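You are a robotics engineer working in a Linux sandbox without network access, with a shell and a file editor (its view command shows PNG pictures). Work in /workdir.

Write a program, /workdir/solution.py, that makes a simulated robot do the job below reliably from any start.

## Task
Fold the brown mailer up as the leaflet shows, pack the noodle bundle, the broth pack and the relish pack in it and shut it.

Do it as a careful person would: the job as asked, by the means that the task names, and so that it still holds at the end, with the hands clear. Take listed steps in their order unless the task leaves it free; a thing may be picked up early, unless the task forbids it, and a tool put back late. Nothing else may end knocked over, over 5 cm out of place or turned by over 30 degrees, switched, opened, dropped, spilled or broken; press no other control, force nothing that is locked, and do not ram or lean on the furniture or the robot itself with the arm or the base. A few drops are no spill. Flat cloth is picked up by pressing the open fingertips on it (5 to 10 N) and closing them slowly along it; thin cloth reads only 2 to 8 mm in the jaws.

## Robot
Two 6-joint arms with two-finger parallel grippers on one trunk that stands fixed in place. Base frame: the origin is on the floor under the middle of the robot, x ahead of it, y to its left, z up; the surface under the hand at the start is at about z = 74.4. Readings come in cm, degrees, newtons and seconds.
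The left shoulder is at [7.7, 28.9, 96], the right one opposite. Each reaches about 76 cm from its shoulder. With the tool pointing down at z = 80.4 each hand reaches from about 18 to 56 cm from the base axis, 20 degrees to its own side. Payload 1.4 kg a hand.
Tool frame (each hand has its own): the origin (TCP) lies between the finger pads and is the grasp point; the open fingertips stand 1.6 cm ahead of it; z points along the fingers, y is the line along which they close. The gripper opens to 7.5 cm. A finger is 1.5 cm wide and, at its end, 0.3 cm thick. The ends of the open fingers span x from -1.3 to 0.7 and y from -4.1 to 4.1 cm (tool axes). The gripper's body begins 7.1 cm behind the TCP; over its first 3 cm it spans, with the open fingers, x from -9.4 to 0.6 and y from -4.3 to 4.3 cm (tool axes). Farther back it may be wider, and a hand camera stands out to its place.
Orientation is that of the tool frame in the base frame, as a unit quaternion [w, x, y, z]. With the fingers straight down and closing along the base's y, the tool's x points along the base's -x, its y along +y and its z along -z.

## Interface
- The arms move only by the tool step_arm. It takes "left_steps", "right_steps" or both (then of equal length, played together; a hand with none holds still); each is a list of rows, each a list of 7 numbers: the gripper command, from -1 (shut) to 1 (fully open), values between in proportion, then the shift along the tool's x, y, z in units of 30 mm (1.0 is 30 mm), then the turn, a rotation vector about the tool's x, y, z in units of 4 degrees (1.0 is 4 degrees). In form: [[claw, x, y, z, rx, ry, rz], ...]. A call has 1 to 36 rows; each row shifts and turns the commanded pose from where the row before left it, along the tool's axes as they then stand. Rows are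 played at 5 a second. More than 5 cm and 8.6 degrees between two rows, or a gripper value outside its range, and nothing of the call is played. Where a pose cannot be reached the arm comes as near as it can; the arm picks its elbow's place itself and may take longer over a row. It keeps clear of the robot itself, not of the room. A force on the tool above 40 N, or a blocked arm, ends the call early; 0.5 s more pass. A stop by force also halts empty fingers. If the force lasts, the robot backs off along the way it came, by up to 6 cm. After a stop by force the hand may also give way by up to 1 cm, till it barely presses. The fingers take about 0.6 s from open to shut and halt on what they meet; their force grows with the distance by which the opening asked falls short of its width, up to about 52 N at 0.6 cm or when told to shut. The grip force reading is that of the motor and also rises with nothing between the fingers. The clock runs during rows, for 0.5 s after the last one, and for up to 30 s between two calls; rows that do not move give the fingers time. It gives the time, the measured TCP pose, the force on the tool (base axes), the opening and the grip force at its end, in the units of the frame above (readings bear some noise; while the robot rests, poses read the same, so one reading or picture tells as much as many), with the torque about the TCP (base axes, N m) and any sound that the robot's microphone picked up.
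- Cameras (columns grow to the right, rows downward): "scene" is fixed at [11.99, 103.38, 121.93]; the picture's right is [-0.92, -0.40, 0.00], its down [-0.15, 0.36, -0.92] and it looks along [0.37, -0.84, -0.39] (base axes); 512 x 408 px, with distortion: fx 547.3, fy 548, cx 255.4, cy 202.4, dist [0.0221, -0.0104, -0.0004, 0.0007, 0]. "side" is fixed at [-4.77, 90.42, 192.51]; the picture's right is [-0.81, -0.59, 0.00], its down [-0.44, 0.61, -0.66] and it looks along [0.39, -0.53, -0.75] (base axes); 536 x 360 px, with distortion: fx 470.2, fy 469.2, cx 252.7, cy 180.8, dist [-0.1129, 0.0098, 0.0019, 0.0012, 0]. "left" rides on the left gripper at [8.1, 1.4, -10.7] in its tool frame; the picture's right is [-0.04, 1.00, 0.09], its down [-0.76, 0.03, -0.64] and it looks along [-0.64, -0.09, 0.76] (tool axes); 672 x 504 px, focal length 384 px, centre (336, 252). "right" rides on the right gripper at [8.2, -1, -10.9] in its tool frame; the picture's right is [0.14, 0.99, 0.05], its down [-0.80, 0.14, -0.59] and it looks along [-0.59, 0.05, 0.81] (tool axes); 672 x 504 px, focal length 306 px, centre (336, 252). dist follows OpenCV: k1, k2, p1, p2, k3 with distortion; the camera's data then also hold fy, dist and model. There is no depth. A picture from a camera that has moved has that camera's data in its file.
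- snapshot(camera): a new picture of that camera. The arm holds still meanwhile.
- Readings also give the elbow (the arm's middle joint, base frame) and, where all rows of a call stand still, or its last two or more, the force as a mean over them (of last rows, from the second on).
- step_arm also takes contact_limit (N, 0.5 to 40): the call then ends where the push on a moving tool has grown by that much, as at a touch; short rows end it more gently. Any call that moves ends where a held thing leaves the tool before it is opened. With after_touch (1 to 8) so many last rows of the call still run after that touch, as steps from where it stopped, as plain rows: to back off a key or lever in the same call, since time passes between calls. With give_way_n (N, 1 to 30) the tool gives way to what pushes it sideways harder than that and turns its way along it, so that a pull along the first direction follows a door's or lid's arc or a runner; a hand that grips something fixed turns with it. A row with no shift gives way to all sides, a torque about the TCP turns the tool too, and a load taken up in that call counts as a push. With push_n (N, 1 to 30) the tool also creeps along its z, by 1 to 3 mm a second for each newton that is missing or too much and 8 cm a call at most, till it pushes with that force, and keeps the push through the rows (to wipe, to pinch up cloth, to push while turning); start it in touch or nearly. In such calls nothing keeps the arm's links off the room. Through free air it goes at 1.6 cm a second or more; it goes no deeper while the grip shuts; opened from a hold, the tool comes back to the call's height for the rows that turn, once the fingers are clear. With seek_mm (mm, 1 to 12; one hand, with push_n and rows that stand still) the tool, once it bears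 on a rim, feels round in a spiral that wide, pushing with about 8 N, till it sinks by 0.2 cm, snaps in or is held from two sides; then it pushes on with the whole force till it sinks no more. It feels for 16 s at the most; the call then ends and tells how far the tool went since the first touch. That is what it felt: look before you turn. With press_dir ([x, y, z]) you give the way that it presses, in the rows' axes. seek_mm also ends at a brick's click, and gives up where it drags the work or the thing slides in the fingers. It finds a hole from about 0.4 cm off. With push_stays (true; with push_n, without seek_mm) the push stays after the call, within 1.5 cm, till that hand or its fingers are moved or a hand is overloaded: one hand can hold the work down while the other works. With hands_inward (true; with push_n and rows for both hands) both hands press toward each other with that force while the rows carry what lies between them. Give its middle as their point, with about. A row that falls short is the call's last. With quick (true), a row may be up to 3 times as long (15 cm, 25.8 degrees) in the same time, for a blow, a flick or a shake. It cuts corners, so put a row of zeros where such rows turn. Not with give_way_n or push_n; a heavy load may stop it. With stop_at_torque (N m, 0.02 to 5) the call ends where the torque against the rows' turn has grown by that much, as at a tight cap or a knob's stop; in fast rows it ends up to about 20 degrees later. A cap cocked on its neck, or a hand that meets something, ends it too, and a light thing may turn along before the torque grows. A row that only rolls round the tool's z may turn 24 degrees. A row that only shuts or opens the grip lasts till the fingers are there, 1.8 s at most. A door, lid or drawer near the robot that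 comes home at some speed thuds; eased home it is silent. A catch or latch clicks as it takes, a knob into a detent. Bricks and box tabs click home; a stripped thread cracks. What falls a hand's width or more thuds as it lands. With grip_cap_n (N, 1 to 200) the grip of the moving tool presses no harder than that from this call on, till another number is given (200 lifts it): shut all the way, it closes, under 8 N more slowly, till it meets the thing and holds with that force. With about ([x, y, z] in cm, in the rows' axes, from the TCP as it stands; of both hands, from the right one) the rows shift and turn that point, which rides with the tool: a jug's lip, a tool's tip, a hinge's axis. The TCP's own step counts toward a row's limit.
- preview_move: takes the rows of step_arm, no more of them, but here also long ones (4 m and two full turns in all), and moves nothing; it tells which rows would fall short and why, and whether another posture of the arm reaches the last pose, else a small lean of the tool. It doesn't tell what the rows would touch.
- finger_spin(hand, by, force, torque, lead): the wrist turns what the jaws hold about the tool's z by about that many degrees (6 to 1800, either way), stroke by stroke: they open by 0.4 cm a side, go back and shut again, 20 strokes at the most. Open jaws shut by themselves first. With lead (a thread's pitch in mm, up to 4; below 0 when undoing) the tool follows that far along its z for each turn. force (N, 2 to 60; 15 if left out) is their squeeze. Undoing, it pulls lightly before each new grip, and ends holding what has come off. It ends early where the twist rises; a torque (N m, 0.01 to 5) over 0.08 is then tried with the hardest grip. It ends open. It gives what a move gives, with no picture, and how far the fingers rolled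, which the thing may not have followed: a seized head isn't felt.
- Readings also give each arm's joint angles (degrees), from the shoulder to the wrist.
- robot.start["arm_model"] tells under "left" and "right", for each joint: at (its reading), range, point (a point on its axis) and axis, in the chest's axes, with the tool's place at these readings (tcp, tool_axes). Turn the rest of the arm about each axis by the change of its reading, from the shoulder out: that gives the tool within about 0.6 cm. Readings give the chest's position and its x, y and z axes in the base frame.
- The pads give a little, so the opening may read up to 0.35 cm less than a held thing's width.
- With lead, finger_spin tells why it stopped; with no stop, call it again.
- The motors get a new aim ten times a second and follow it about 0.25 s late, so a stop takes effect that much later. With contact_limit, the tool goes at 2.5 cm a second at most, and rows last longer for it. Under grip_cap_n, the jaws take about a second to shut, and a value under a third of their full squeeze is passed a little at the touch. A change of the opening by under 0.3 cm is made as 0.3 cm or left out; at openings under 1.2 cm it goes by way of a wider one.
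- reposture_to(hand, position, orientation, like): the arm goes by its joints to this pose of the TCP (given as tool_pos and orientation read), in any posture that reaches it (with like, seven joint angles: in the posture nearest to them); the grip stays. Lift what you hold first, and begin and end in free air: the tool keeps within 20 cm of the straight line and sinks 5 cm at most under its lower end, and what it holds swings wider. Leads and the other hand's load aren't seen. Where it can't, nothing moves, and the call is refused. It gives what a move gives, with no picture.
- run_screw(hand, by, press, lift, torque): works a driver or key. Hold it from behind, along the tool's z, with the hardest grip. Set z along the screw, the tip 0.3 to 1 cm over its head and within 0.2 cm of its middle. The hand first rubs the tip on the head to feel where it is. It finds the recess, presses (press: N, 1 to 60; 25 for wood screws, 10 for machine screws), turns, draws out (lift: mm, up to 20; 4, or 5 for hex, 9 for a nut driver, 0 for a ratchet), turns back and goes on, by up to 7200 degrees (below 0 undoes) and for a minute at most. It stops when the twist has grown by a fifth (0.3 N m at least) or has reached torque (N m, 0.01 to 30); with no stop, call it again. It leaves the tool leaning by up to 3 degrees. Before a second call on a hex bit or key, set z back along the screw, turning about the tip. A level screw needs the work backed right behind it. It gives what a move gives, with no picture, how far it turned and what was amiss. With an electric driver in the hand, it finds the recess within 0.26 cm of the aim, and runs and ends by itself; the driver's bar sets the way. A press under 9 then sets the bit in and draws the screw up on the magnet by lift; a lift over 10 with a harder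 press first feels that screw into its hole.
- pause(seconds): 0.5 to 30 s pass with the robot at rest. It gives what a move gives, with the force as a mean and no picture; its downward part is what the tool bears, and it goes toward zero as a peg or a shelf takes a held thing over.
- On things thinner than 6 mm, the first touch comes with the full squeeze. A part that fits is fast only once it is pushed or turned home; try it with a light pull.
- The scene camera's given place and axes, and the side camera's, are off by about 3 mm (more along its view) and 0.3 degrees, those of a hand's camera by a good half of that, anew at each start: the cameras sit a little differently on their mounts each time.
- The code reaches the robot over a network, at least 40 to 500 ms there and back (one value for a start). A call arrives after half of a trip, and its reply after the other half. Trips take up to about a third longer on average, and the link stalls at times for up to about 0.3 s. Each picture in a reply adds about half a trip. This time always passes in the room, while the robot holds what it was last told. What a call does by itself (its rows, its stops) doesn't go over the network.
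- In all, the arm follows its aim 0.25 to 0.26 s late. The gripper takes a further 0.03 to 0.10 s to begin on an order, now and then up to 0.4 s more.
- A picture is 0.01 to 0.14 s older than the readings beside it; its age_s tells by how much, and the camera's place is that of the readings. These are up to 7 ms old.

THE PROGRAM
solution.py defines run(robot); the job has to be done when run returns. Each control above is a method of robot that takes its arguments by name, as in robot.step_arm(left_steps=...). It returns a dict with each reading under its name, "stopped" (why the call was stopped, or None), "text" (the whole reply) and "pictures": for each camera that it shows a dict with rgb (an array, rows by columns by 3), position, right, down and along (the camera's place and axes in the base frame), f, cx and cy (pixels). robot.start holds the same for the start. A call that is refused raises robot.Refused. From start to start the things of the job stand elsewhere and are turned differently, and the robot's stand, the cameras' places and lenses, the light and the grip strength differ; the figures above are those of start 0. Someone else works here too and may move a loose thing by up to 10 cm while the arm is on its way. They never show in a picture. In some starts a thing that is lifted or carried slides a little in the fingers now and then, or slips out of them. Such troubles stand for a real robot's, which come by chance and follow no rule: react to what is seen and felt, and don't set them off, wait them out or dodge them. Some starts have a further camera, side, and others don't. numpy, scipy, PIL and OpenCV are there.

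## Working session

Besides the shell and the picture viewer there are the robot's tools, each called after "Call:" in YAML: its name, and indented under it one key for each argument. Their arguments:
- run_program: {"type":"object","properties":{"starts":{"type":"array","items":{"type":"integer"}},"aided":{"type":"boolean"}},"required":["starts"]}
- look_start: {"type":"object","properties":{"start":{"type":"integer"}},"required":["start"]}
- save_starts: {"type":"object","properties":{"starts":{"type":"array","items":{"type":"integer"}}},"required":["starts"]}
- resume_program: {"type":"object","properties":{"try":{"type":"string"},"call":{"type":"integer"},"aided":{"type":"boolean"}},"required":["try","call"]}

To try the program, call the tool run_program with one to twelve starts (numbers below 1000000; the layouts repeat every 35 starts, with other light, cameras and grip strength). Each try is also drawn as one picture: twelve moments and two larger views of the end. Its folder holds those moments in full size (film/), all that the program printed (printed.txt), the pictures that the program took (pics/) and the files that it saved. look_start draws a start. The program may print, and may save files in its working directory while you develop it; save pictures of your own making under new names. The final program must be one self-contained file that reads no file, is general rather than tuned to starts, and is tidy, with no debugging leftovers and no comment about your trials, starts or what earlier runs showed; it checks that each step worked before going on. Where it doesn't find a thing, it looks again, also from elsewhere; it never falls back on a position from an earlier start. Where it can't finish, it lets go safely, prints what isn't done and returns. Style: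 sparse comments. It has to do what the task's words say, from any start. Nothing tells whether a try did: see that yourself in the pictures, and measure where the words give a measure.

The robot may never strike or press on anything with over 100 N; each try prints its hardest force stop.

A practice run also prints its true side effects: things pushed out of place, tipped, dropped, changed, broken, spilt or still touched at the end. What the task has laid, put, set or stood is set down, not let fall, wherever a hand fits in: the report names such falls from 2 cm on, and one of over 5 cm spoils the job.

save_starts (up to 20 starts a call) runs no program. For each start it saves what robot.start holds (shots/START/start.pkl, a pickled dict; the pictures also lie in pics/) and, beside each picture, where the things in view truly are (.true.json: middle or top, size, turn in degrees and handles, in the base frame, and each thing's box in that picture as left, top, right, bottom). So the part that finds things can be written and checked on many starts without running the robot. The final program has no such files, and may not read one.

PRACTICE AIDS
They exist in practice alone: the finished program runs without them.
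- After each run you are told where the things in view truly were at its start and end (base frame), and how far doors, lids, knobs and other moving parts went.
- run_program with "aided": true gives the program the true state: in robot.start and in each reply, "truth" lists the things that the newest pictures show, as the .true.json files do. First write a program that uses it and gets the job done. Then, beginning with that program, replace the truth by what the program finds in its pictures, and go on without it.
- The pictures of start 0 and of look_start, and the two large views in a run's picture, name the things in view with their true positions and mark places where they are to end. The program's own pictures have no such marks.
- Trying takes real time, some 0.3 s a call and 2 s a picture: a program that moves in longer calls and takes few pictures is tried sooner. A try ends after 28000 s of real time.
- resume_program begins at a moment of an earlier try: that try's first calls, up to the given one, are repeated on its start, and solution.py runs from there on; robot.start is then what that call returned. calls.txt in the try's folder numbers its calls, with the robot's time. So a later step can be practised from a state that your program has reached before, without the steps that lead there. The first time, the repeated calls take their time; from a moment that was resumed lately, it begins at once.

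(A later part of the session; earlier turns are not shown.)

```bash
cd /workdir/dev; cat lid.py; cat t3.py; cat aid.py; cat b.sh
```

```text
# ---------------------------------------------------------------- packing and shutting

FREE_X = 7.3  # how far from the middle a pack may reach without being in the wings' way


class Packer(Folder):
    def station(self):
        self.look()
        if self.astray(PACKING, 1.5, 4):
            self.park(self.left)
            self.take_front(self.right)
            self.tow(self.right, self.place(*PACKING))
            self.leave_front()
            self.look()

    def over(self, arm, z, x=0.0, y=0.0, pitch=-20):
        """The hand leans away from the open lid."""
        return self.spot(arm, [x, y, z], 180, pitch, -11 + 0.7 * min(y, 0))

    def find_inside(self, name, arm, level):
        self.move(arm, self.over(arm, 13, -1.5, -3, -14))
        self.grip(arm, 7.5)
        P = self.find_pack([self.view(arm.name)], name, area(apply(self.B, rectangle(19, 11))), level)
        return P if P is None else (inv(self.B) @ P)[:2, 3] * (arm.side, 1)

    def lay(self, arm, z, pitch):
        self.move(arm, self.over(arm, z + 1.2, pitch=pitch))
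        self.settle(arm, self.over(arm, z + 1.2, pitch=pitch), 0.25, 1)
        self.move(arm, pose(-1.5 * UP) @ arm.aim, speed=0.7)
        note(self, 'down', arm)
        self.load, held = None, arm.width > 3
        self.release(arm, arm.width + 0.8)
        self.move(arm, self.over(arm, z + 1, pitch=pitch), self.over(arm, 8))
        return held

    def pack(self, name):
        self.station()
        arm, pitch = self.pick(name, PACKING_PITCHES)
        level = CARD + list(PACKS).index(name) * PACK_HEIGHT
        z = level + GRIP_HEIGHT
        self.swing(arm, self.over(arm, 5, -24, -3, pitch))
        self.confirm()
        self.move(arm, self.over(arm, 9.5, -20, -3, pitch))
        require(arm.width > 3, f"the {name} pack slipped out")
        self.move(arm, self.over(arm, 9.5, -3, -3, pitch), self.over(arm, 8, pitch=pitch))
        laid = self.lay(arm, z, pitch)
        for _ in range(3):
            place = self.find_inside(name, arm, level)
            note(self, 'inside %s %.2f' % (place, self.last[0]))
            require(laid or place is not None, f"the {name} pack is not in the mailer")
            if place is None or abs(place[0]) + PACKS[name][0] / 2 < FREE_X:
                break
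            x, y = place.clip((-3, -0.7), (3, 0.7))
            self.move(arm, self.over(arm, 8, x, y), self.over(arm, z, x, y), opening=PACKS[name][1] + 1.5)
            self.settle(arm, self.over(arm, z, x, y), 0.15, 2)
            self.grip(arm, 0, 6)
            self.move(arm, self.over(arm, z + 1.2, x, y))
            self.lay(arm, z, -20)
        self.move(arm, self.over(arm, 11, -3, -4), self.over(arm, 11, -20, -5))

    def fold_wing(self, arm):
        """The front finger pushes the wing round; then the jaws clamp it flat against the lid."""
        holder = self.other(arm)
        held = holder.aim

        def pressing(a):
            x, y = around(WING_X, min(a, 135), 3.8, np.interp(a, [20, 90], [0.5, 0.1]))
            y = min(y, np.interp(a, [135, 180], [y, 0.3]) if a > 135 else y)
            opening = max(0, y + np.interp(a, [-20, 40, 100, 135], [1.3, 2, 2, 0.3]))
            force = np.interp(a, [0, 100, 140, 180], [0, 4, 4, 1]) * np.array([sin(a), -cos(min(a, 100)), 0])
            T = self.by_wing(arm, x, y, -opening / 2, force)
            brace = holder.loaded(held, -0.7 * self.B[:3, :3] @ (force * [arm.side, 1, 1]))
            return (arm.joints_for(T), opening), (holder.joints_for(brace), 0)

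        self.move(arm, self.by_wing(arm, 17, -1.8), arm.true_pose(pressing(-20)[0][0]), opening=0)
        for part in (-20, 45), (45, 95), (95, 135), (135, 180):
            self.play(dict(zip((arm, holder), zip(*map(pressing, np.linspace(*part, 8))))))
            note(self, 'pressing', arm)
        self.grip(arm, 0)
        self.move(arm, self.by_wing(arm, 6.8, force=-6 * UP))
        note(self, 'clamped', arm)
        require(0.42 < arm.width < 1.3, "a wing did not fold")
        self.folds[f"{arm.name} wing"] = 172
        self.leave_lid(holder)

    def leave_lid(self, arm):
        self.release(arm, 3)
        self.folds[f"{arm.name} wing"] *= 0.6
        self.move(arm, self.by_wing(arm, 9, 1), self.by_wing(arm, 17), opening=5)
        self.look({name: self.folds[name] for name in ("lid", "left wing", "right wing")})

    def on_tuck(self, x, lid, tuck, r):
        """The point on the outside of the tuck flap, or of the lid if r is negative, that far from their crease."""
        frame = panel_frames(np.eye(4), {"back": 90, "lid": lid, "tuck": tuck})["tuck" if r > 0 else "lid"]
        return apply(frame, [x, TUCK_Y + r, 0])

    def fold_tuck(self, arm):
        """Bends the flap over in the jaws; the other hand presses it on and grips it together with the lid."""
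        taker = self.other(arm)

        def holding(a, lid=0, r=3.3, down=0):
            return self.spot(arm, self.on_tuck(-6, lid, a - lid, r), 180, -42, -min(a, 78), CARD / 2, -down * UP)

        def pressing(tuck, down, opening=6.2, roll=0):
            T = self.spot(taker, self.on_tuck(-2, -6, tuck, 3.5), 180, -42, roll, -opening / 2, -down * UP)
            return taker.joints_for(T), opening

        self.swing(arm, self.spot(arm, [-15, -2, 26], 180, -42), 4)
        self.confirm()
        lid = np.clip(self.folds["lid"], -2, 15)
        first = lid + self.folds["tuck"]
        self.move(arm, holding(first, lid, 7.3), holding(first, lid))
        self.grip(arm, 0)
        note(self, 'tuck held', arm)
        require(arm.width > 0.08, "the tuck flap is not in the jaws")
        self.move(arm, *[holding(a, -7, down=9) for a in np.linspace(first, 78, 13)])
        self.swing(taker, self.spot(taker, [-15, 0, 24], 180, -42), 6.2)
        self.move(taker, pose(3 * UP) @ taker.true_pose(pressing(78, 0)[0]))
        self.stages(taker, pressing, (74, 0), (88, 6))
        self.release(arm, 3)
        self.move(arm, holding(82, r=9), self.spot(arm, [-18, -2, 19], 180, -45, -35))
        note(self, 'left', taker)
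        self.stages(taker, pressing, (88, 6, 6.2, 0), (114, 8, 6.2, 6), (114, 7, 3.2, 6), grip_cap_n=5)
        self.grip(taker, taker.width, 10)
        note(self, 'astride', taker)
        self.folds["tuck"], sunk = 55, self.on_tuck(0, 0, 0, 0)[2] - self.where(taker, -taker.width / 2)[2]
        require(0.7 < sunk < 3 or taker.width > 4, "the tuck flap is not between the fingers")

    def lower_lid(self, arm):
        """Swings the lid down till the flap's edge is behind the front wall; the other hand presses it home."""
        presser, hinge = self.other(arm), np.array([0, HALF_Y, HEIGHT + CARD / 2])
        _, y, z = self.where(arm, arm.width / 2) - hinge
        first, radius, held = np.degrees(np.arctan2(CARD / 2 - y, z)), np.hypot(y, z), inv(self.B) @ arm.now

        def swung(lid):
            force = self.B[:3, :3] @ apply(turn([lid, 0, 0]), [0, -np.interp(lid, [30, 66], [0.5, 2.5]), np.interp(lid, [30, 55], [-6, -4])])
            return arm.loaded(self.B @ turn([lid - first, 0, 0], hinge) @ held, force)

        def pressing(lid, down=0):
            return self.spot(presser, self.on_tuck(-5, lid, 0, -5.5) + 0.4 * UP, 180, -42, force=-down * UP)

        for part in (first, 25), (25, 50), (50, 60), (60, 68):
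            self.move(arm, *map(swung, np.linspace(*part, 7)))
            note(self, 'lid', arm)
        _, y, z = self.where(arm, arm.width / 2) - hinge
        self.B = self.B @ pose([0, y + np.sqrt(max(0, radius ** 2 - z ** 2)), 0])
        self.hop(presser, pressing(50), 0, 17)
        self.move(presser, pressing(62), pressing(70, 4), speed=1)
        note(self, 'pressing', presser)
        self.release(arm, arm.width + 1.2)
        self.move(arm, arm.now, self.B @ pose([-arm.side * 2, -2, 1.5]) @ inv(self.B) @ arm.now,
                  self.spot(arm, [-16, -8, 14], 180, -42, -30))
        note(self, 'gone', presser)
        self.move(presser, pressing(80, 7), pressing(92, 16), speed=1)
        note(self, 'home', presser)
        self.rise(presser, 6)
        self.look({"lid": 90, "tuck": 90})

    def wings(self, arm):
        self.station()
        self.take_lid(arm)
        self.fold_wing(self.other(arm))
        self.fold_wing(arm)
        self.leave_lid(arm)

    def shut(self, arm):
        self.station()
        self.fold_tuck(arm)
        self.lower_lid(self.other(arm))
        self.park(*self.arms)
        self.wait(3)
        self.look({"lid": 90, "tuck": 90})
        require(self.folds["lid"] > 84 and self.folds["tuck"] > 75, "the lid does not stay shut")

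    def let_go(self):
        load, self.load, self.front_hand = self.load, None, None
        if load:
            with suppress(Failed, self.robot.Refused):
                self.rise(load[0], 5)
                self.set_down(*load)
        for arm in self.arms:
            with suppress(Failed, self.robot.Refused):
                self.release(arm, min(7.5, arm.width + 2.5))
                self.move(arm, arm.now @ pose(-8 * UP))
        for arm in self.arms:
            with suppress(Failed, self.robot.Refused):
                self.rise(arm, max(1, self.B[2, 3] + 14 - arm.now[2, 3]))
            with suppress(Failed, self.robot.Refused):
                self.park(arm)
        self.look()

    def attempt(self, step, *arguments):
        for _ in range(4):
            try:
                step(*arguments)
                return True
            except (Failed, self.robot.Refused) as trouble:
                print("Trouble:", trouble)
                self.let_go()
        return False

    def steps(self):
        left, right = self.arms
        return [("finding the things", self.survey),
                ("raising the front wall", self.front_wall, right),
                ("raising the back wall", self.back_wall, right),
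                ("setting the front wall upright", self.crease_front, right),
                *[(f"the {arm.name} {end} ear", self.ear, arm, end) for arm in (right, left) for end in ("front", "back")],
                ("raising the left wall", self.raise_side, left),
                ("locking the left wall", self.first_side, left),
                ("raising the right wall", self.raise_side, right),
                ("locking the right wall", self.second_side, right),
                *[(f"packing the {name}", self.pack, name) for name in PACKS],
                ("folding the lid's wings", self.wings, right),
                ("shutting the lid", self.shut, right)]


def run(robot):
    packer = Packer(robot)
    steps = packer.steps()
    while steps and packer.attempt(*steps[0][1:]):
        steps.pop(0)
    print("Not done: " + ", ".join(step[0] for step in steps) if steps else "The mailer is folded, packed and shut.")
TN={'front':'front wall','back':'back wall','lid':'lid','tuck':'tuck flap'}
for s_ in ('left ','right '): TN.update({s_+'front ear':s_+'front ear',s_+'back ear':s_+'back ear',s_+'wing':s_+'lid wing',s_+'outer':s_+'outer wall',s_+'top':s_+'wall top',s_+'inner':s_+'inner wall'})
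SH={k:SHORT[v] for k,v in TN.items()}
Folder.tw=lambda self,arm,*p: self.tow(arm,self.place(*p))
def tfolds(r):
    A=tangles(r); return {k:A[v] for k,v in SH.items() if v in A}
KEEP=('B','folds','packs','to_edge','to_clutter','off','stack')
def keep(m):
    with open('kept.pkl','ab') as f: pickle.dump((m.reply['clock'],{k:getattr(m,k) for k in KEEP if hasattr(m,k) and (k[:3]!='to_' or not META.get('n'))},{n:(c.errors,c.card,c.counter) for n,c in m.cameras.items()}),f)
_real=Eyes.look
def _look(self,worked=(),*a,**k):
    tag=sys._getframe(1).f_code.co_name; r=self.reply; ok='brown mailer' in tdict(r)
    T,F=(self.off@tbox(r),tfolds(r)) if ok else (None,{})
    META.update(tag=tag,n=META.get('n',0)+1,B=self.B,folds={**self.folds,**dict(worked)},loose=list(worked),T=T,F=F,pack=None)
    out=_real(self,worked,*a,**k); s=''
    if ok:
        D=inv(T)@self.B; bad={n:self.folds[n]-F[n] for n in worked if n in F and abs(self.folds[n]-F[n])>5}
        s=' e(%.1f,%.1f,%.0f)'%(*D[:2,3],heading(D))+''.join(f' d{SH[n]}{v:.0f}' for n,v in bad.items())
        if OVERRIDE:
            if np.any(np.greater(gap(T,self.B),(.7,3))): self.B=flat_pose(*T[:2,3],self.B[2,3],heading(T)); s+=' OVERRIDE'
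            self.folds.update({n:F[n] for n in bad})
    note(self,'*'+tag+s); keep(self); return out
Eyes.look=_look
_pm=Arranger.pack_moved
def _pack_moved(self,name,*a,**k):
    t=[t for n,t in tdict(self.reply).items() if n.startswith(name)]
    META.update(tag='pack',n=META.get('n',0)+1,pack=name,T=t and t[0],B=self.B)
    out=_pm(self,name,*a,**k); P=self.packs[name]; keep(self)
    print('*'+name,out,P[:2,3].round(1),round(heading(P)),*([t[0]['centre'][:2],t[0]['yaw'],t[0]['tilt']] if t else []),'%.2f'%self.last[0]); return out
Arranger.pack_moved=_pack_moved
_fi=Packer.find_inside
def _find_inside(self,name,arm,level):
    META.update(tag='inside',n=META.get('n',0)+1,pack=name,T=None,B=self.B,level=level)
    out=_fi(self,name,arm,level); d=tdict(self.reply); keep(self)
    if 'brown mailer' in d: print('*in',*[f"{n[0]}{apply(inv(tbox(self.reply)),t['centre']).round(1)}{wrap(2*(t['yaw']-d['brown mailer']['yaw']))/2:.0f}/{t['tilt']}" for n,t in d.items() if n.split()[0] in list(PACKS)[:list(PACKS).index(name)+1]])
    return out
Packer.find_inside=_find_inside
def run(robot):
    global OVERRIDE
    cfg=open('/workdir/dev/cfg.txt').read().split('\n'); OVERRIDE='override' in cfg[2:]
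    if robot.start['clock']>1:
        import glob
        k=np.array(skey(robot.start)); name=min(cfg[0].split(),key=lambda n:min(np.abs(k-s[0]).sum() for s in states(f'/workdir/runs/{n}/state.pkl')))
        m=resume(robot,name,Packer)
        for t,K,C in states(f'/workdir/runs/{name}/kept.pkl'):
            if t<=robot.start['clock']+.01:
                m.__dict__.update(K)
                for n,c in m.cameras.items(): c.errors[:],c.card,c.counter=C[n]; c.errors=c.arm.errors if c.arm else c.errors
    else:
        m=Packer(robot); m.survey(); m.off=m.B@inv(tbox(m.reply)) if 'brown mailer' in tdict(m.reply) else np.eye(4)
        note(m,'surveyed %s %.1f'%((m.B-inv(m.off)@m.B)[:3,3].round(1),heading(m.off)))
    keep(m)
    def do(a,b=None):
        for s in m.steps()[a:b]:
            print('--',s[0])
            if not m.attempt(*s[1:]): return print('GAVE UP',s[0])
        print('DONE')
    m.do=do
    try:
        for s in cfg[1].split(): eval('m.'+s+('' if ')' in s else '()'),{**globals(),**dict(m=m,L=m.left,R=m.right)})
    except Failed as e: note(m,'FAILED '+str(e))
    except Exception:
        import traceback; print(traceback.format_exc()[-900:])

import pickle, sys, os
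sys.path.insert(0,'/workdir/dev')
np.set_printoptions(precision=2,suppress=True,linewidth=200)
SHORT={'front wall':'F','back wall':'B','left front ear':'LFe','right front ear':'RFe','left back ear':'LBe','right back ear':'RBe','left outer wall':'Lo','left wall top':'Lt','left inner wall':'Li','right outer wall':'Ro','right wall top':'Rt','right inner wall':'Ri','lid':'lid','tuck flap':'tuck','left lid wing':'Lw','right lid wing':'Rw'}
def tdict(r): return {t['name']:t for t in r.get('truth',[])}
def tangles(r):
    d=tdict(r); A={v:d['brown mailer '+k]['now'] for k,v in SHORT.items() if 'brown mailer '+k in d}
    for k in ('left back ear','right back ear'):
        if d.get("brown mailer front wall",{}).get("now",90)>45 and "B" not in A and 'brown mailer '+k in d and 'brown mailer' in d and d['brown mailer']['tilt']<2:
            a=np.array(d['brown mailer '+k]['axis']); a=a*np.sign(a[2]); y=d['brown mailer']['yaw']; A['B']=np.degrees(np.arctan2(a[2],a[1]*cos(y)-a[0]*sin(y)))
    return A
def tbox(r):
    d=tdict(r); m=d['brown mailer']; yaw=m['yaw']; c=np.array(m['centre'],float)
    A=[0j];B=[complex(*c[:2])]
    for k,v in {'left outer wall':-10.33,'right outer wall':10.33,'front wall':-5.9j,'back wall':5.93j}.items():
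        if 'brown mailer '+k in d: A.append(v);B.append(complex(*d['brown mailer '+k]['pivot'][:2]))
    A=np.array(A);B=np.array(B)
    if len(A)>3:
        yaw+=np.clip(wrap(np.degrees(np.angle(((B-B.mean())*np.conj(A-A.mean())).sum()))-yaw),-.5,.5)
    if not m['tilt']: c[2]=(c[2]+sum(m['foot_top_z']))/3
    return flat_pose(c[0],c[1],c[2]-.15,yaw)
KNOWN=('clock','left_','right_','chest','left joints allow','right joints allow')
SAID={}
def note(m,tag,*arms,B=None):
    r=m.reply; s=f"{tag} t{r['clock']:.0f}"
    if 'truth' in r and 'brown mailer' in tdict(r):
        b=tdict(r)['brown mailer']; s+=f" box{b['centre']}{b['yaw']:.0f}/{b['tilt']} ".replace(', ',',')+' '.join(f'{k}{v:.0f}' for k,v in tangles(r).items() if abs(v-SAID.get(k,0))>=.8 and not SAID.update({k:v}))
        if B is None: B=m.B if b['tilt']>8 else tbox(r)
    for a in arms:
        s+=f" |{a.name[0]} {(inv(B)@a.now)[:3,3].round(1)} F{(B[:3,:3].T@a.force).round().astype(int)}"+(f" w{a.width:.2f}/{r[a.name+'_grasp_force']:.0f}" if a.width-a.opening>.1 else '')
    extra=[l for l in r['text'].split('\n') if not l.startswith(KNOWN)]
    print(' '.join(s.split()),*sorted(m.__dict__.pop('touched',[])))
    if 'touch' in r: m.robot.shot(tag)
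_take=Motion.take
def take(self,r):
    _take(self,r); self.touched=self.__dict__.get('touched',set())|set(r.get('touch',[]))
    extra=[l for l in r['text'].split('\n') if not l.startswith(KNOWN+('stops so far',))]
    self.touched|={'!'+e.replace('ARMS CLOSE ','').split(' at ')[0].replace(' ','_') for e in extra if e[:4] in ('ARMS','PLAT')}; extra=[e for e in extra if e[:4] not in ('ARMS','PLAT')]
    if extra or r['stopped']: print('  !!',round(r['clock']),*extra)
    if 'sim' not in sys.modules and hasattr(self.left,'q_aim'):
        with open('state.pkl','ab') as f: pickle.dump((skey(r),{a.name:dict(q_aim=a.q_aim,opening=a.opening,errors=a.errors) for a in self.arms},{k:v for k,v in r.items() if k!='pictures'},getattr(self,'kept',None)),f)
Motion.take=take
def skey(r): return tuple(r['left_tool_pos'])+tuple(r['right_tool_pos'])+(r['clock'],)
def states(path):
    with open(path,'rb') as f:
        while f.peek(1): yield pickle.load(f)
def resume(robot,name,cls=Motion):
    m=cls(robot); k=np.array(skey(robot.start)); L=list(states(f'/workdir/runs/{name}/state.pkl')); s=L[min(len(L)-1,1+np.argmin([np.abs(k-s[0]).sum() for s in L]))]
    for a in m.arms: a.__dict__.update(s[1][a.name])
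    m.kept=s[3]
    return m
def begin(robot,s=0,cls=Motion):
    m=cls(robot); C=pickle.load(open('/workdir/dev/cal.pkl','rb'))
    for a in m.arms: a.errors[:]=C[s,a.name]
    m.play({a:m.sweep(a,hand([32,30*a.side,90],180),0) for a in m.arms})
    return m
def easy(a,p):
    d=p-a.root; r=np.hypot(*d[:2]); return hand(p,np.degrees(np.arctan2(d[1],d[0]))+180,-np.clip((r-25)*1.2,0,45))
def twist(m,B2):
    B=tbox(m.reply); M=blend(B,B2,.5); P={a:apply(inv(M),apply(M,[0,1,0])+[0,11*a.side,0]) for a in m.arms}
    g=lambda a,B,z: easy(a,apply(B,P[a]+[0,0,z]))
    m.play({a:m.sweep(a,g(a,B,4),0) for a in m.arms})
    m.play({a:m.line(a,[g(a,B,.3),a.loaded(g(a,B,.3),-5*UP)],1) for a in m.arms})
    m.play({a:[(a.joints_for(a.loaded(g(a,blend(B,B2,t),.3),-5*UP)),0) for t in np.linspace(0,1,20)] for a in m.arms})
    m.play({a:m.line(a,[g(a,B2,4)],1) for a in m.arms}); note(m,'turned')
    m.play({a:m.sweep(a,hand([32,30*a.side,90],180),0) for a in m.arms})
if 'sim' not in sys.modules:
    import builtins
    def print(*a,**k):
        with open('log.txt','a') as f: builtins.print(*a,**k,file=f)
def _take_front(self,arm):
    self.swing(arm,pose(9*UP)@self.on_front(arm),4); self.move(arm,self.on_front(arm)); self.grip(arm,0)
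Folder.tf=_take_front

_init=View.__init__
def _vinit(self,camera,picture,arms):
    _init(self,camera,picture,arms)
    with open('views.pkl','ab') as f: pickle.dump((camera.name,{**picture,'rgb':cv2.imencode('.png',picture['rgb'])[1]},[(a.reading,a.q,a.width) for a in arms],dict(META)),f)
META={}
View.__init__=_vinit
#!/bin/bash
./mk.sh core.py boxm.py eye.py room.py arr.py fold.py lid.py aid.py "$@"
```

```bash
cd /workdir/dev; cat boxm.py eye.py
```

```text
# ---------------------------------------------------------------- the mailer
# Its frame lies on the counter under the middle of the base: x to the right, y towards the lid.

CARD = 0.3
HALF_X, HALF_Y, HEIGHT = 10.33, 5.9, 6.3
EAR_X, WING_X, LID_Y, TUCK_Y = 10.0, 9.22, 12.23, 23.75
TOP_X, INNER_X, EDGE_X = 16.63, 17.31, 23.45


def mirrored(half):
    return half + [(-x, y) for x, y in half[::-1]]


def cut_panels():
    """name: (parent, point on the crease, axis of the crease, outline on the flat blank)"""
    panels = {
        "base": (None, None, None, mirrored([(HALF_X, -HALF_Y), (HALF_X, HALF_Y)])),
        "front": ("base", (0, -HALF_Y), (-1, 0), mirrored([(EAR_X, -12.2), (EAR_X, -HALF_Y)])),
        "back": ("base", (0, HALF_Y), (1, 0), mirrored([(EAR_X, HALF_Y), (EAR_X, LID_Y)])),
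        "lid": ("back", (0, LID_Y), (1, 0), mirrored([(WING_X, LID_Y), (WING_X, TUCK_Y)])),
        "tuck": ("lid", (0, TUCK_Y), (1, 0), mirrored([(8.77, TUCK_Y), (8.75, 27.6), (8.1, 28.8), (6.95, 29.4)])),
    }
    ear = [(EAR_X, 6.2), (15.2, 6.2), (15.5, 6.5), (15.5, 10.42), (13.0, 11.83), (EAR_X, 12.02)]
    wing = [(WING_X, 12.6), (10.13, 12.67), (11.44, 13.3), (12.98, 14.8), (14.6, 17.28), (14.6, 21.15), (WING_X, 23.08)]
    sides = {
        "front ear": ("front", EAR_X, [(x, -y) for x, y in ear[::-1]]),
        "back ear": ("back", EAR_X, ear),
        "wing": ("lid", WING_X, wing),
        "outer": ("base", HALF_X, [(HALF_X, -6.06), (TOP_X, -6.06), (TOP_X, 6.06), (HALF_X, 6.06)]),
        "top": ("outer", TOP_X, [(TOP_X, -5.67), (INNER_X, -5.64), (INNER_X, 5.64), (TOP_X, 5.67)]),
        "inner": ("top", INNER_X, [(INNER_X, -5.64), (EDGE_X, -5.35), (EDGE_X, 5.35), (INNER_X, 5.64)]),
    }
    for side, s in (("left ", -1), ("right ", 1)):
        for name, (parent, x, outline) in sides.items():
            parent = side + parent if parent in sides else parent
            panels[side + name] = (parent, (s * x, 0), (0, -s), [(s * u, v) for u, v in outline[::s]])
    return panels


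PANELS = cut_panels()


def panel_frames(B, folds):
    frames = {"base": B}
    for name, (parent, point, axis, _) in PANELS.items():
        if parent:
            frames[name] = frames[parent] @ turn(folds.get(name, 0) * np.r_[axis, 0], np.r_[point, CARD / 2])
    return frames


# ---------------------------------------------------------------- seeing

CUBE = np.array(list(product((-1, 1), repeat=3)))
TRUNK = np.array(list(product(PLATFORM[:, 0], np.linspace(*PLATFORM[:, 1], 10), PLATFORM[:, 2])))
ARM_SPREAD = [0.7, 0.7, 0.7, 3, 2, 3, 1.2, 0.5, 0.4, 0, 0, 0, 0.6, 0.6]
OPEN_TIPS = np.array([(0.41, -3.96, 0), (0.41, 3.96, 0)])
CAMERA_SPREAD = [0.3, 0.3, 0.8, 0.3, 0.3, 0.3]


def edge_samples():
    samples = []
    for index, (_, _, _, outline) in enumerate(PANELS.values()):
        for a, b in zip(np.array(outline, float), np.roll(outline, -1, axis=0)):
            n, (tx, ty) = int(np.linalg.norm(b - a) / 0.7), unit(b - a)
            samples += [(index, *(a + t * (b - a)), CARD / 2, 1, tx, ty, 0, t > 0) for t in [0, *(np.arange(n) + 0.5) / max(n, 1)]]
    samples = np.array(samples)
    return samples[:, 0].astype(int), samples[:, 1:5], samples[:, 5:8], samples[:, 8] > 0


EDGE_PANEL, EDGE_POINT, EDGE_TANGENT, EDGE_PLAIN = edge_samples()
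PANEL_STARTS = np.flatnonzero(np.diff(EDGE_PANEL)) + 1


def sample(image, pixels):
    pixels = np.asarray(pixels, np.float32).clip(-9, 9999)
    return cv2.remap(image, pixels[..., 0], pixels[..., 1], cv2.INTER_LINEAR)


def grown(mask, radius):
    return cv2.distanceTransform((mask == 0).astype(np.uint8), cv2.DIST_L2, 5) <= radius


class Camera:
    def __init__(self, name, arm):
        self.name, self.arm = name, arm
        self.errors, self.spread = (arm.errors, ARM_SPREAD) if arm else (np.zeros(6), CAMERA_SPREAD)
        self.counter, self.card = np.array([0.11, 0.08]), np.array([0.27, 0.46])  # log R/G, log G/B


class View:
    def __init__(self, camera, picture, arms):
        self.camera, self.f = camera, picture["f"]
        self.centre = np.array([picture["cx"], picture["cy"]]) - 0.5
        self.given = pose(picture["position"], np.c_[picture["right"], picture["down"], picture["along"]])
        if camera.arm:
            self.q, self.given = camera.arm.q, inv(camera.arm.reading) @ self.given
        K = [np.c_[np.diag([self.f, fy, 0])[:, :2], [*self.centre, 1]] for fy in (picture.get("fy", self.f), self.f)]
        rgb = cv2.undistort(np.ascontiguousarray(picture["rgb"]), K[0], np.array(picture.get("dist", np.zeros(5))), None, K[1])
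        self.rgb = cv2.GaussianBlur(rgb.astype(np.float32), (0, 0), 0.8) + 3
        robot = np.zeros(rgb.shape[:2], np.uint8)
        for corners, thickness in [(TRUNK, 0.5)] + [part for arm in arms for part in arm.parts()[:-1 if arm is camera.arm else None]]:
            points = apply(inv(self.place()), (corners[:, None] + thickness * CUBE).reshape(-1, 3))
            if (points[:, 2] > 2).any():
                cv2.fillConvexPoly(robot, cv2.convexHull(self.pixels(points[points[:, 2] > 2]).astype(np.int32)), 1)
        self.clear = ((robot == 0) & ~grown(rgb.max(2) == 0, 1)).astype(np.float32)
        self.classify()

    def place(self):
        arm, errors = self.camera.arm, self.camera.errors
        if arm:
            return arm.true_pose(self.q) @ pose(errors[9:12]) @ self.given
        return self.given @ pose(errors[:3]) @ turn(errors[3:])

    def pixels(self, points):
        return points[..., :2] / np.maximum(points[..., 2:], 0.5) * self.f + self.centre

    def tint(self):
        return -np.diff(np.log(self.rgb), axis=2)

    def classify(self):
        tint, card = self.tint() - self.camera.counter, self.camera.card - self.camera.counter
        self.brown = ((tint @ card > 0.55 * card @ card) & (tint[..., 0] < 1.3 * tint[..., 1]) & (self.rgb[..., 0] > 35)).astype(np.float32)
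        votes = self.clear * (2 * self.brown - 1) * (self.rgb[..., 0] > 35)
        self.votes = cv2.resize(votes, None, fx=0.25, fy=0.25, interpolation=cv2.INTER_AREA)

    def outline(self, frames):
        """The model's edge points in the camera's frame, and the frames of their panels."""
        frames = (inv(self.place()) @ frames)[EDGE_PANEL, :3]
        return np.einsum("nij,nj->ni", frames, EDGE_POINT), frames[..., :3]

    def cover(self, points, shape):
        mask = np.zeros(shape, np.uint8)
        pixels = (self.pixels(points) + 0.5) * shape[0] / self.rgb.shape[0] - 0.5
        for polygon in np.split(np.round(8 * pixels).astype(np.int32), PANEL_STARTS):
            cv2.fillPoly(mask, [polygon], 1, shift=3)
        return mask

    def agreement(self, frames):
        """The areas of the model's silhouette that are brown in the picture, and that are not."""
        points, _ = self.outline(frames)
        votes = self.votes[self.cover(points, self.votes.shape) > 0]
        return np.array([votes[votes > 0].sum(), -votes[votes < 0].sum()]) * (0.1 if self.camera.arm else 0.7)

    def edges(self, frames, reach):
        """Seeks the card's edge up to `reach` cm from the silhouette. Gives a function for the distances from there."""
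        points, axes = self.outline(frames)
        tangents = np.einsum("nij,nj->ni", axes, EDGE_TANGENT)
        normals = np.cross(points, tangents)
        normals *= np.sign((normals * np.cross(tangents, axes[..., 2])).sum(1, keepdims=True)) / np.hypot(*normals.T[:2])[:, None]
        rims = RIM * np.sign((normals * axes[..., 2]).sum(1, keepdims=True)) * axes[..., 2]
        pixels, scales = self.pixels(points + rims), self.f / np.maximum(points[:, 2], 1)
        bare = (1 - self.cover(points, self.clear.shape)) * self.clear
        outside = sample(bare, pixels[:, None] + np.array([[2], [4], [7]]) * normals[:, None, :2]).min(1) > 0.8
        use = np.flatnonzero(outside & EDGE_PLAIN & (points[:, 2] > 4))
        if not len(use):
            return lambda frames: []
        steps = np.arange(-1, 1.001, 0.01) * (reach * scales[use, None] + 7)
        rays = pixels[use, None] + steps[..., None] * normals[use, None, :2]

        def along(image, by):
            return sample(image, rays + by * normals[use, None, :2])

        warmth = self.rgb[..., 0] - np.exp(self.camera.counter.sum()) * self.rgb[..., 2]
        drop = (along(warmth, -0.7) - along(warmth, 0.7)) * (1 - 0.4 * np.linspace(-1, 1, 201) ** 2)
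        drop *= (along(self.brown * self.clear, -3) > 0.5) & (along((1 - self.brown) * self.clear, 3.5) > 0.5)
        best = np.arange(len(use)), drop.argmax(1)
        good = drop[best] > 3
        use, found = use[good], rays[best][good]

        def misses(frames):
            return ((self.pixels(self.outline(frames)[0][use] + rims[use]) - found) * normals[use, :2]).sum(1) / scales[use]

        misses.found = found
        return misses


RIM = 0.1


class Eyes(Motion):
    def __init__(self, robot):
        super().__init__(robot)
        self.cameras = {name: Camera(name, getattr(self, name, None)) for name in ("scene", "left", "right")}
        self.B, self.shift, self.folds = flat_pose(40, 0, 74.3, 0), np.zeros(4), dict.fromkeys(PANELS, 0.0)

    def view(self, name):
        return View(self.cameras[name], self.robot.snapshot(camera=name)["pictures"][name], self.arms)

    def frames(self):
        return np.array(list(panel_frames(self.B @ flat_pose(*self.shift), self.folds).values()))

    def agreement(self, views):
        frames = self.frames()
        return sum(view.agreement(frames) for view in views)

    def unknowns(self, spreads, folds=(), cameras=()):
        """(where it is kept, its key, its expected value, its spread) of each quantity to be found."""
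        return ([(self.shift, i, 0, spread) for i, spread in enumerate(spreads) if spread]
                + [(self.folds, name, self.folds[name], spread) for name, spread in dict(folds).items()]
                + [(camera.errors, i, 0, spread) for camera in cameras for i, spread in enumerate(camera.spread) if spread])

    def adopt(self):
        self.B = self.B @ flat_pose(*self.shift)
        self.shift[:] = 0

    def climb(self, views, unknowns):
        """Fits the model roughly, by the area that it covers."""
        def score():
            return self.agreement(views) @ (1, -1) - 3 * sum(((home[key] - mean) / spread) ** 2 for home, key, mean, spread in unknowns)

        best = score()
        for step in (1, 0.5, 0.5, 0.25, 0.25, 0.12):
            for (home, key, _, spread), way in product(unknowns, (step, -step)):
                while True:
                    home[key] += way * spread
                    if (new := score()) <= best:
                        break
                    best = new
                home[key] -= way * spread
        self.adopt()
        return best, self.B

    def search(self, views, places):
        def score(B):
            self.B = B
            return self.agreement(views) @ (1, -1)

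        tries = []
        for self.B in sorted(places, key=score)[-6:]:
            tries.append(self.climb(views, self.unknowns((3, 3, 0, 10))))
        self.B = max(tries, key=lambda found: found[0])[1]

    def fit(self, views, unknowns, reaches):
        """Fits the model finely, by its silhouette. Tells how far each unknown is left in doubt."""
        spreads = np.array([unknown[3] for unknown in unknowns])
        for reach in reaches:
            edges = [view.edges(self.frames(), reach) for view in views]

            def misses():
                frames = self.frames()
                return np.concatenate([edge(frames) for edge in edges])

            r, J = misses(), []
            for home, key, _, spread in unknowns:
                home[key] += spread / 100
                J.append((misses() - r) * 100)
                home[key] -= spread / 100
            J, step = np.array(J), np.zeros(len(unknowns))
            away = np.array([home[key] - mean for home, key, mean, _ in unknowns]) / spreads
            for _ in range(4):
                weights = 6 / (1 + ((r + step @ J) / (0.4 * reach)) ** 2)
                doubt = np.linalg.inv(J * weights @ J.T + np.eye(len(J)))
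                step = -doubt @ (J * weights @ r + away)
            for (home, key, _, spread), by in zip(unknowns, step):
                home[key] += by * spread
        self.adopt()
        self.last = r, edges
        return np.sqrt(np.diag(doubt)) * spreads

    def learn_colours(self, views):
        for camera in {view.camera for view in views}:
            card, counter = [], []
            for view in (view for view in views if view.camera is camera):
                cover = view.cover(view.outline(self.frames())[0], view.clear.shape) > 0
                lit = (view.clear > 0) & (view.rgb[..., 0] > 45)
                card.append(view.tint()[cover & lit])
                counter.append(view.tint()[grown(cover, 70 if camera.arm else 20) & ~cover & lit])
            if min(sum(map(len, card)), sum(map(len, counter))) > 1500:
                camera.card, camera.counter = (np.median(np.vstack(tints), axis=0) for tints in (card, counter))
        for view in views:
            view.classify()

    def find_blank(self, views):
        z = self.B[2, 3]
        self.search(views, [flat_pose(x, y, z, yaw) for x, y, yaw in product(range(24, 62, 6), range(-36, 40, 6), range(0, 360, 20))])
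        self.learn_colours(views)
        self.climb(views, self.unknowns((3, 3, 0, 10)))

    def seat_camera(self, views):
        """Finds a camera's place on its hand from where the open fingertips show."""
        view, grey, found = views[0], np.median([view.rgb.mean(2) for view in views], axis=0), []

        def tips(shift):
            return view.pixels(apply(inv(view.given), OPEN_TIPS - shift))

        for centre in tips(0):
            grid = centre + np.dstack(np.meshgrid(*[np.arange(-25, 25, 0.25)] * 2))
            patch = sample(grey, grid)
            dark = grid[patch <= (np.median(patch[:60]) + np.percentile(patch, 8)) / 2]
            found.append(dark[dark[:, 1] < dark[:, 1].min() + 3].mean(0))
        view.camera.errors[9:12] = least_squares(lambda shift: np.r_[(tips(shift) - found).ravel(), 2 * shift], np.zeros(3)).x

    def calibrate(self, views):
        self.fit(views, self.unknowns((3, 3, 1, 6), cameras=self.cameras.values()), (3, 3, 2, 2, 1.2, 0.8, 0.5, 0.3, 0.3))

    def scan(self, views, name):
        """Gives up a crease's expected angle if another one explains the pictures much better."""
        def score(angle):
            self.folds[name] = angle
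            return self.agreement(views) @ (1, -1) - min(10, abs(angle - expected) / 3)

        expected = self.folds[name]
        self.folds[name] = max([expected, *range(-50, 120, 10)], key=score)

    def look(self, worked=()):
        """Finds the mailer anew, with the creases that were just worked to about these angles."""
        self.folds.update(worked)
        self.track([self.view(name) for name in self.cameras], dict.fromkeys(worked, 15))

    def track(self, views, worked):
        self.climb(views, self.unknowns((2, 2, 0, 6), worked))
        right, wrong = self.agreement(views)
        if wrong > 0.15 * right:
            self.search(views, [self.B @ flat_pose(x, y, 0, yaw) for x, y, yaw in product(range(-12, 13, 4), range(-12, 13, 4), range(-60, 61, 15))])
        for name in worked:
            self.scan(views, name)
        loose = {name: 1.5 + 3 * (abs(angle) > 8) for name, angle in self.folds.items()}
        self.fit(views, self.unknowns((1, 1, 0, 3), loose | worked), (1.2, 0.8, 0.5, 0.3))
```

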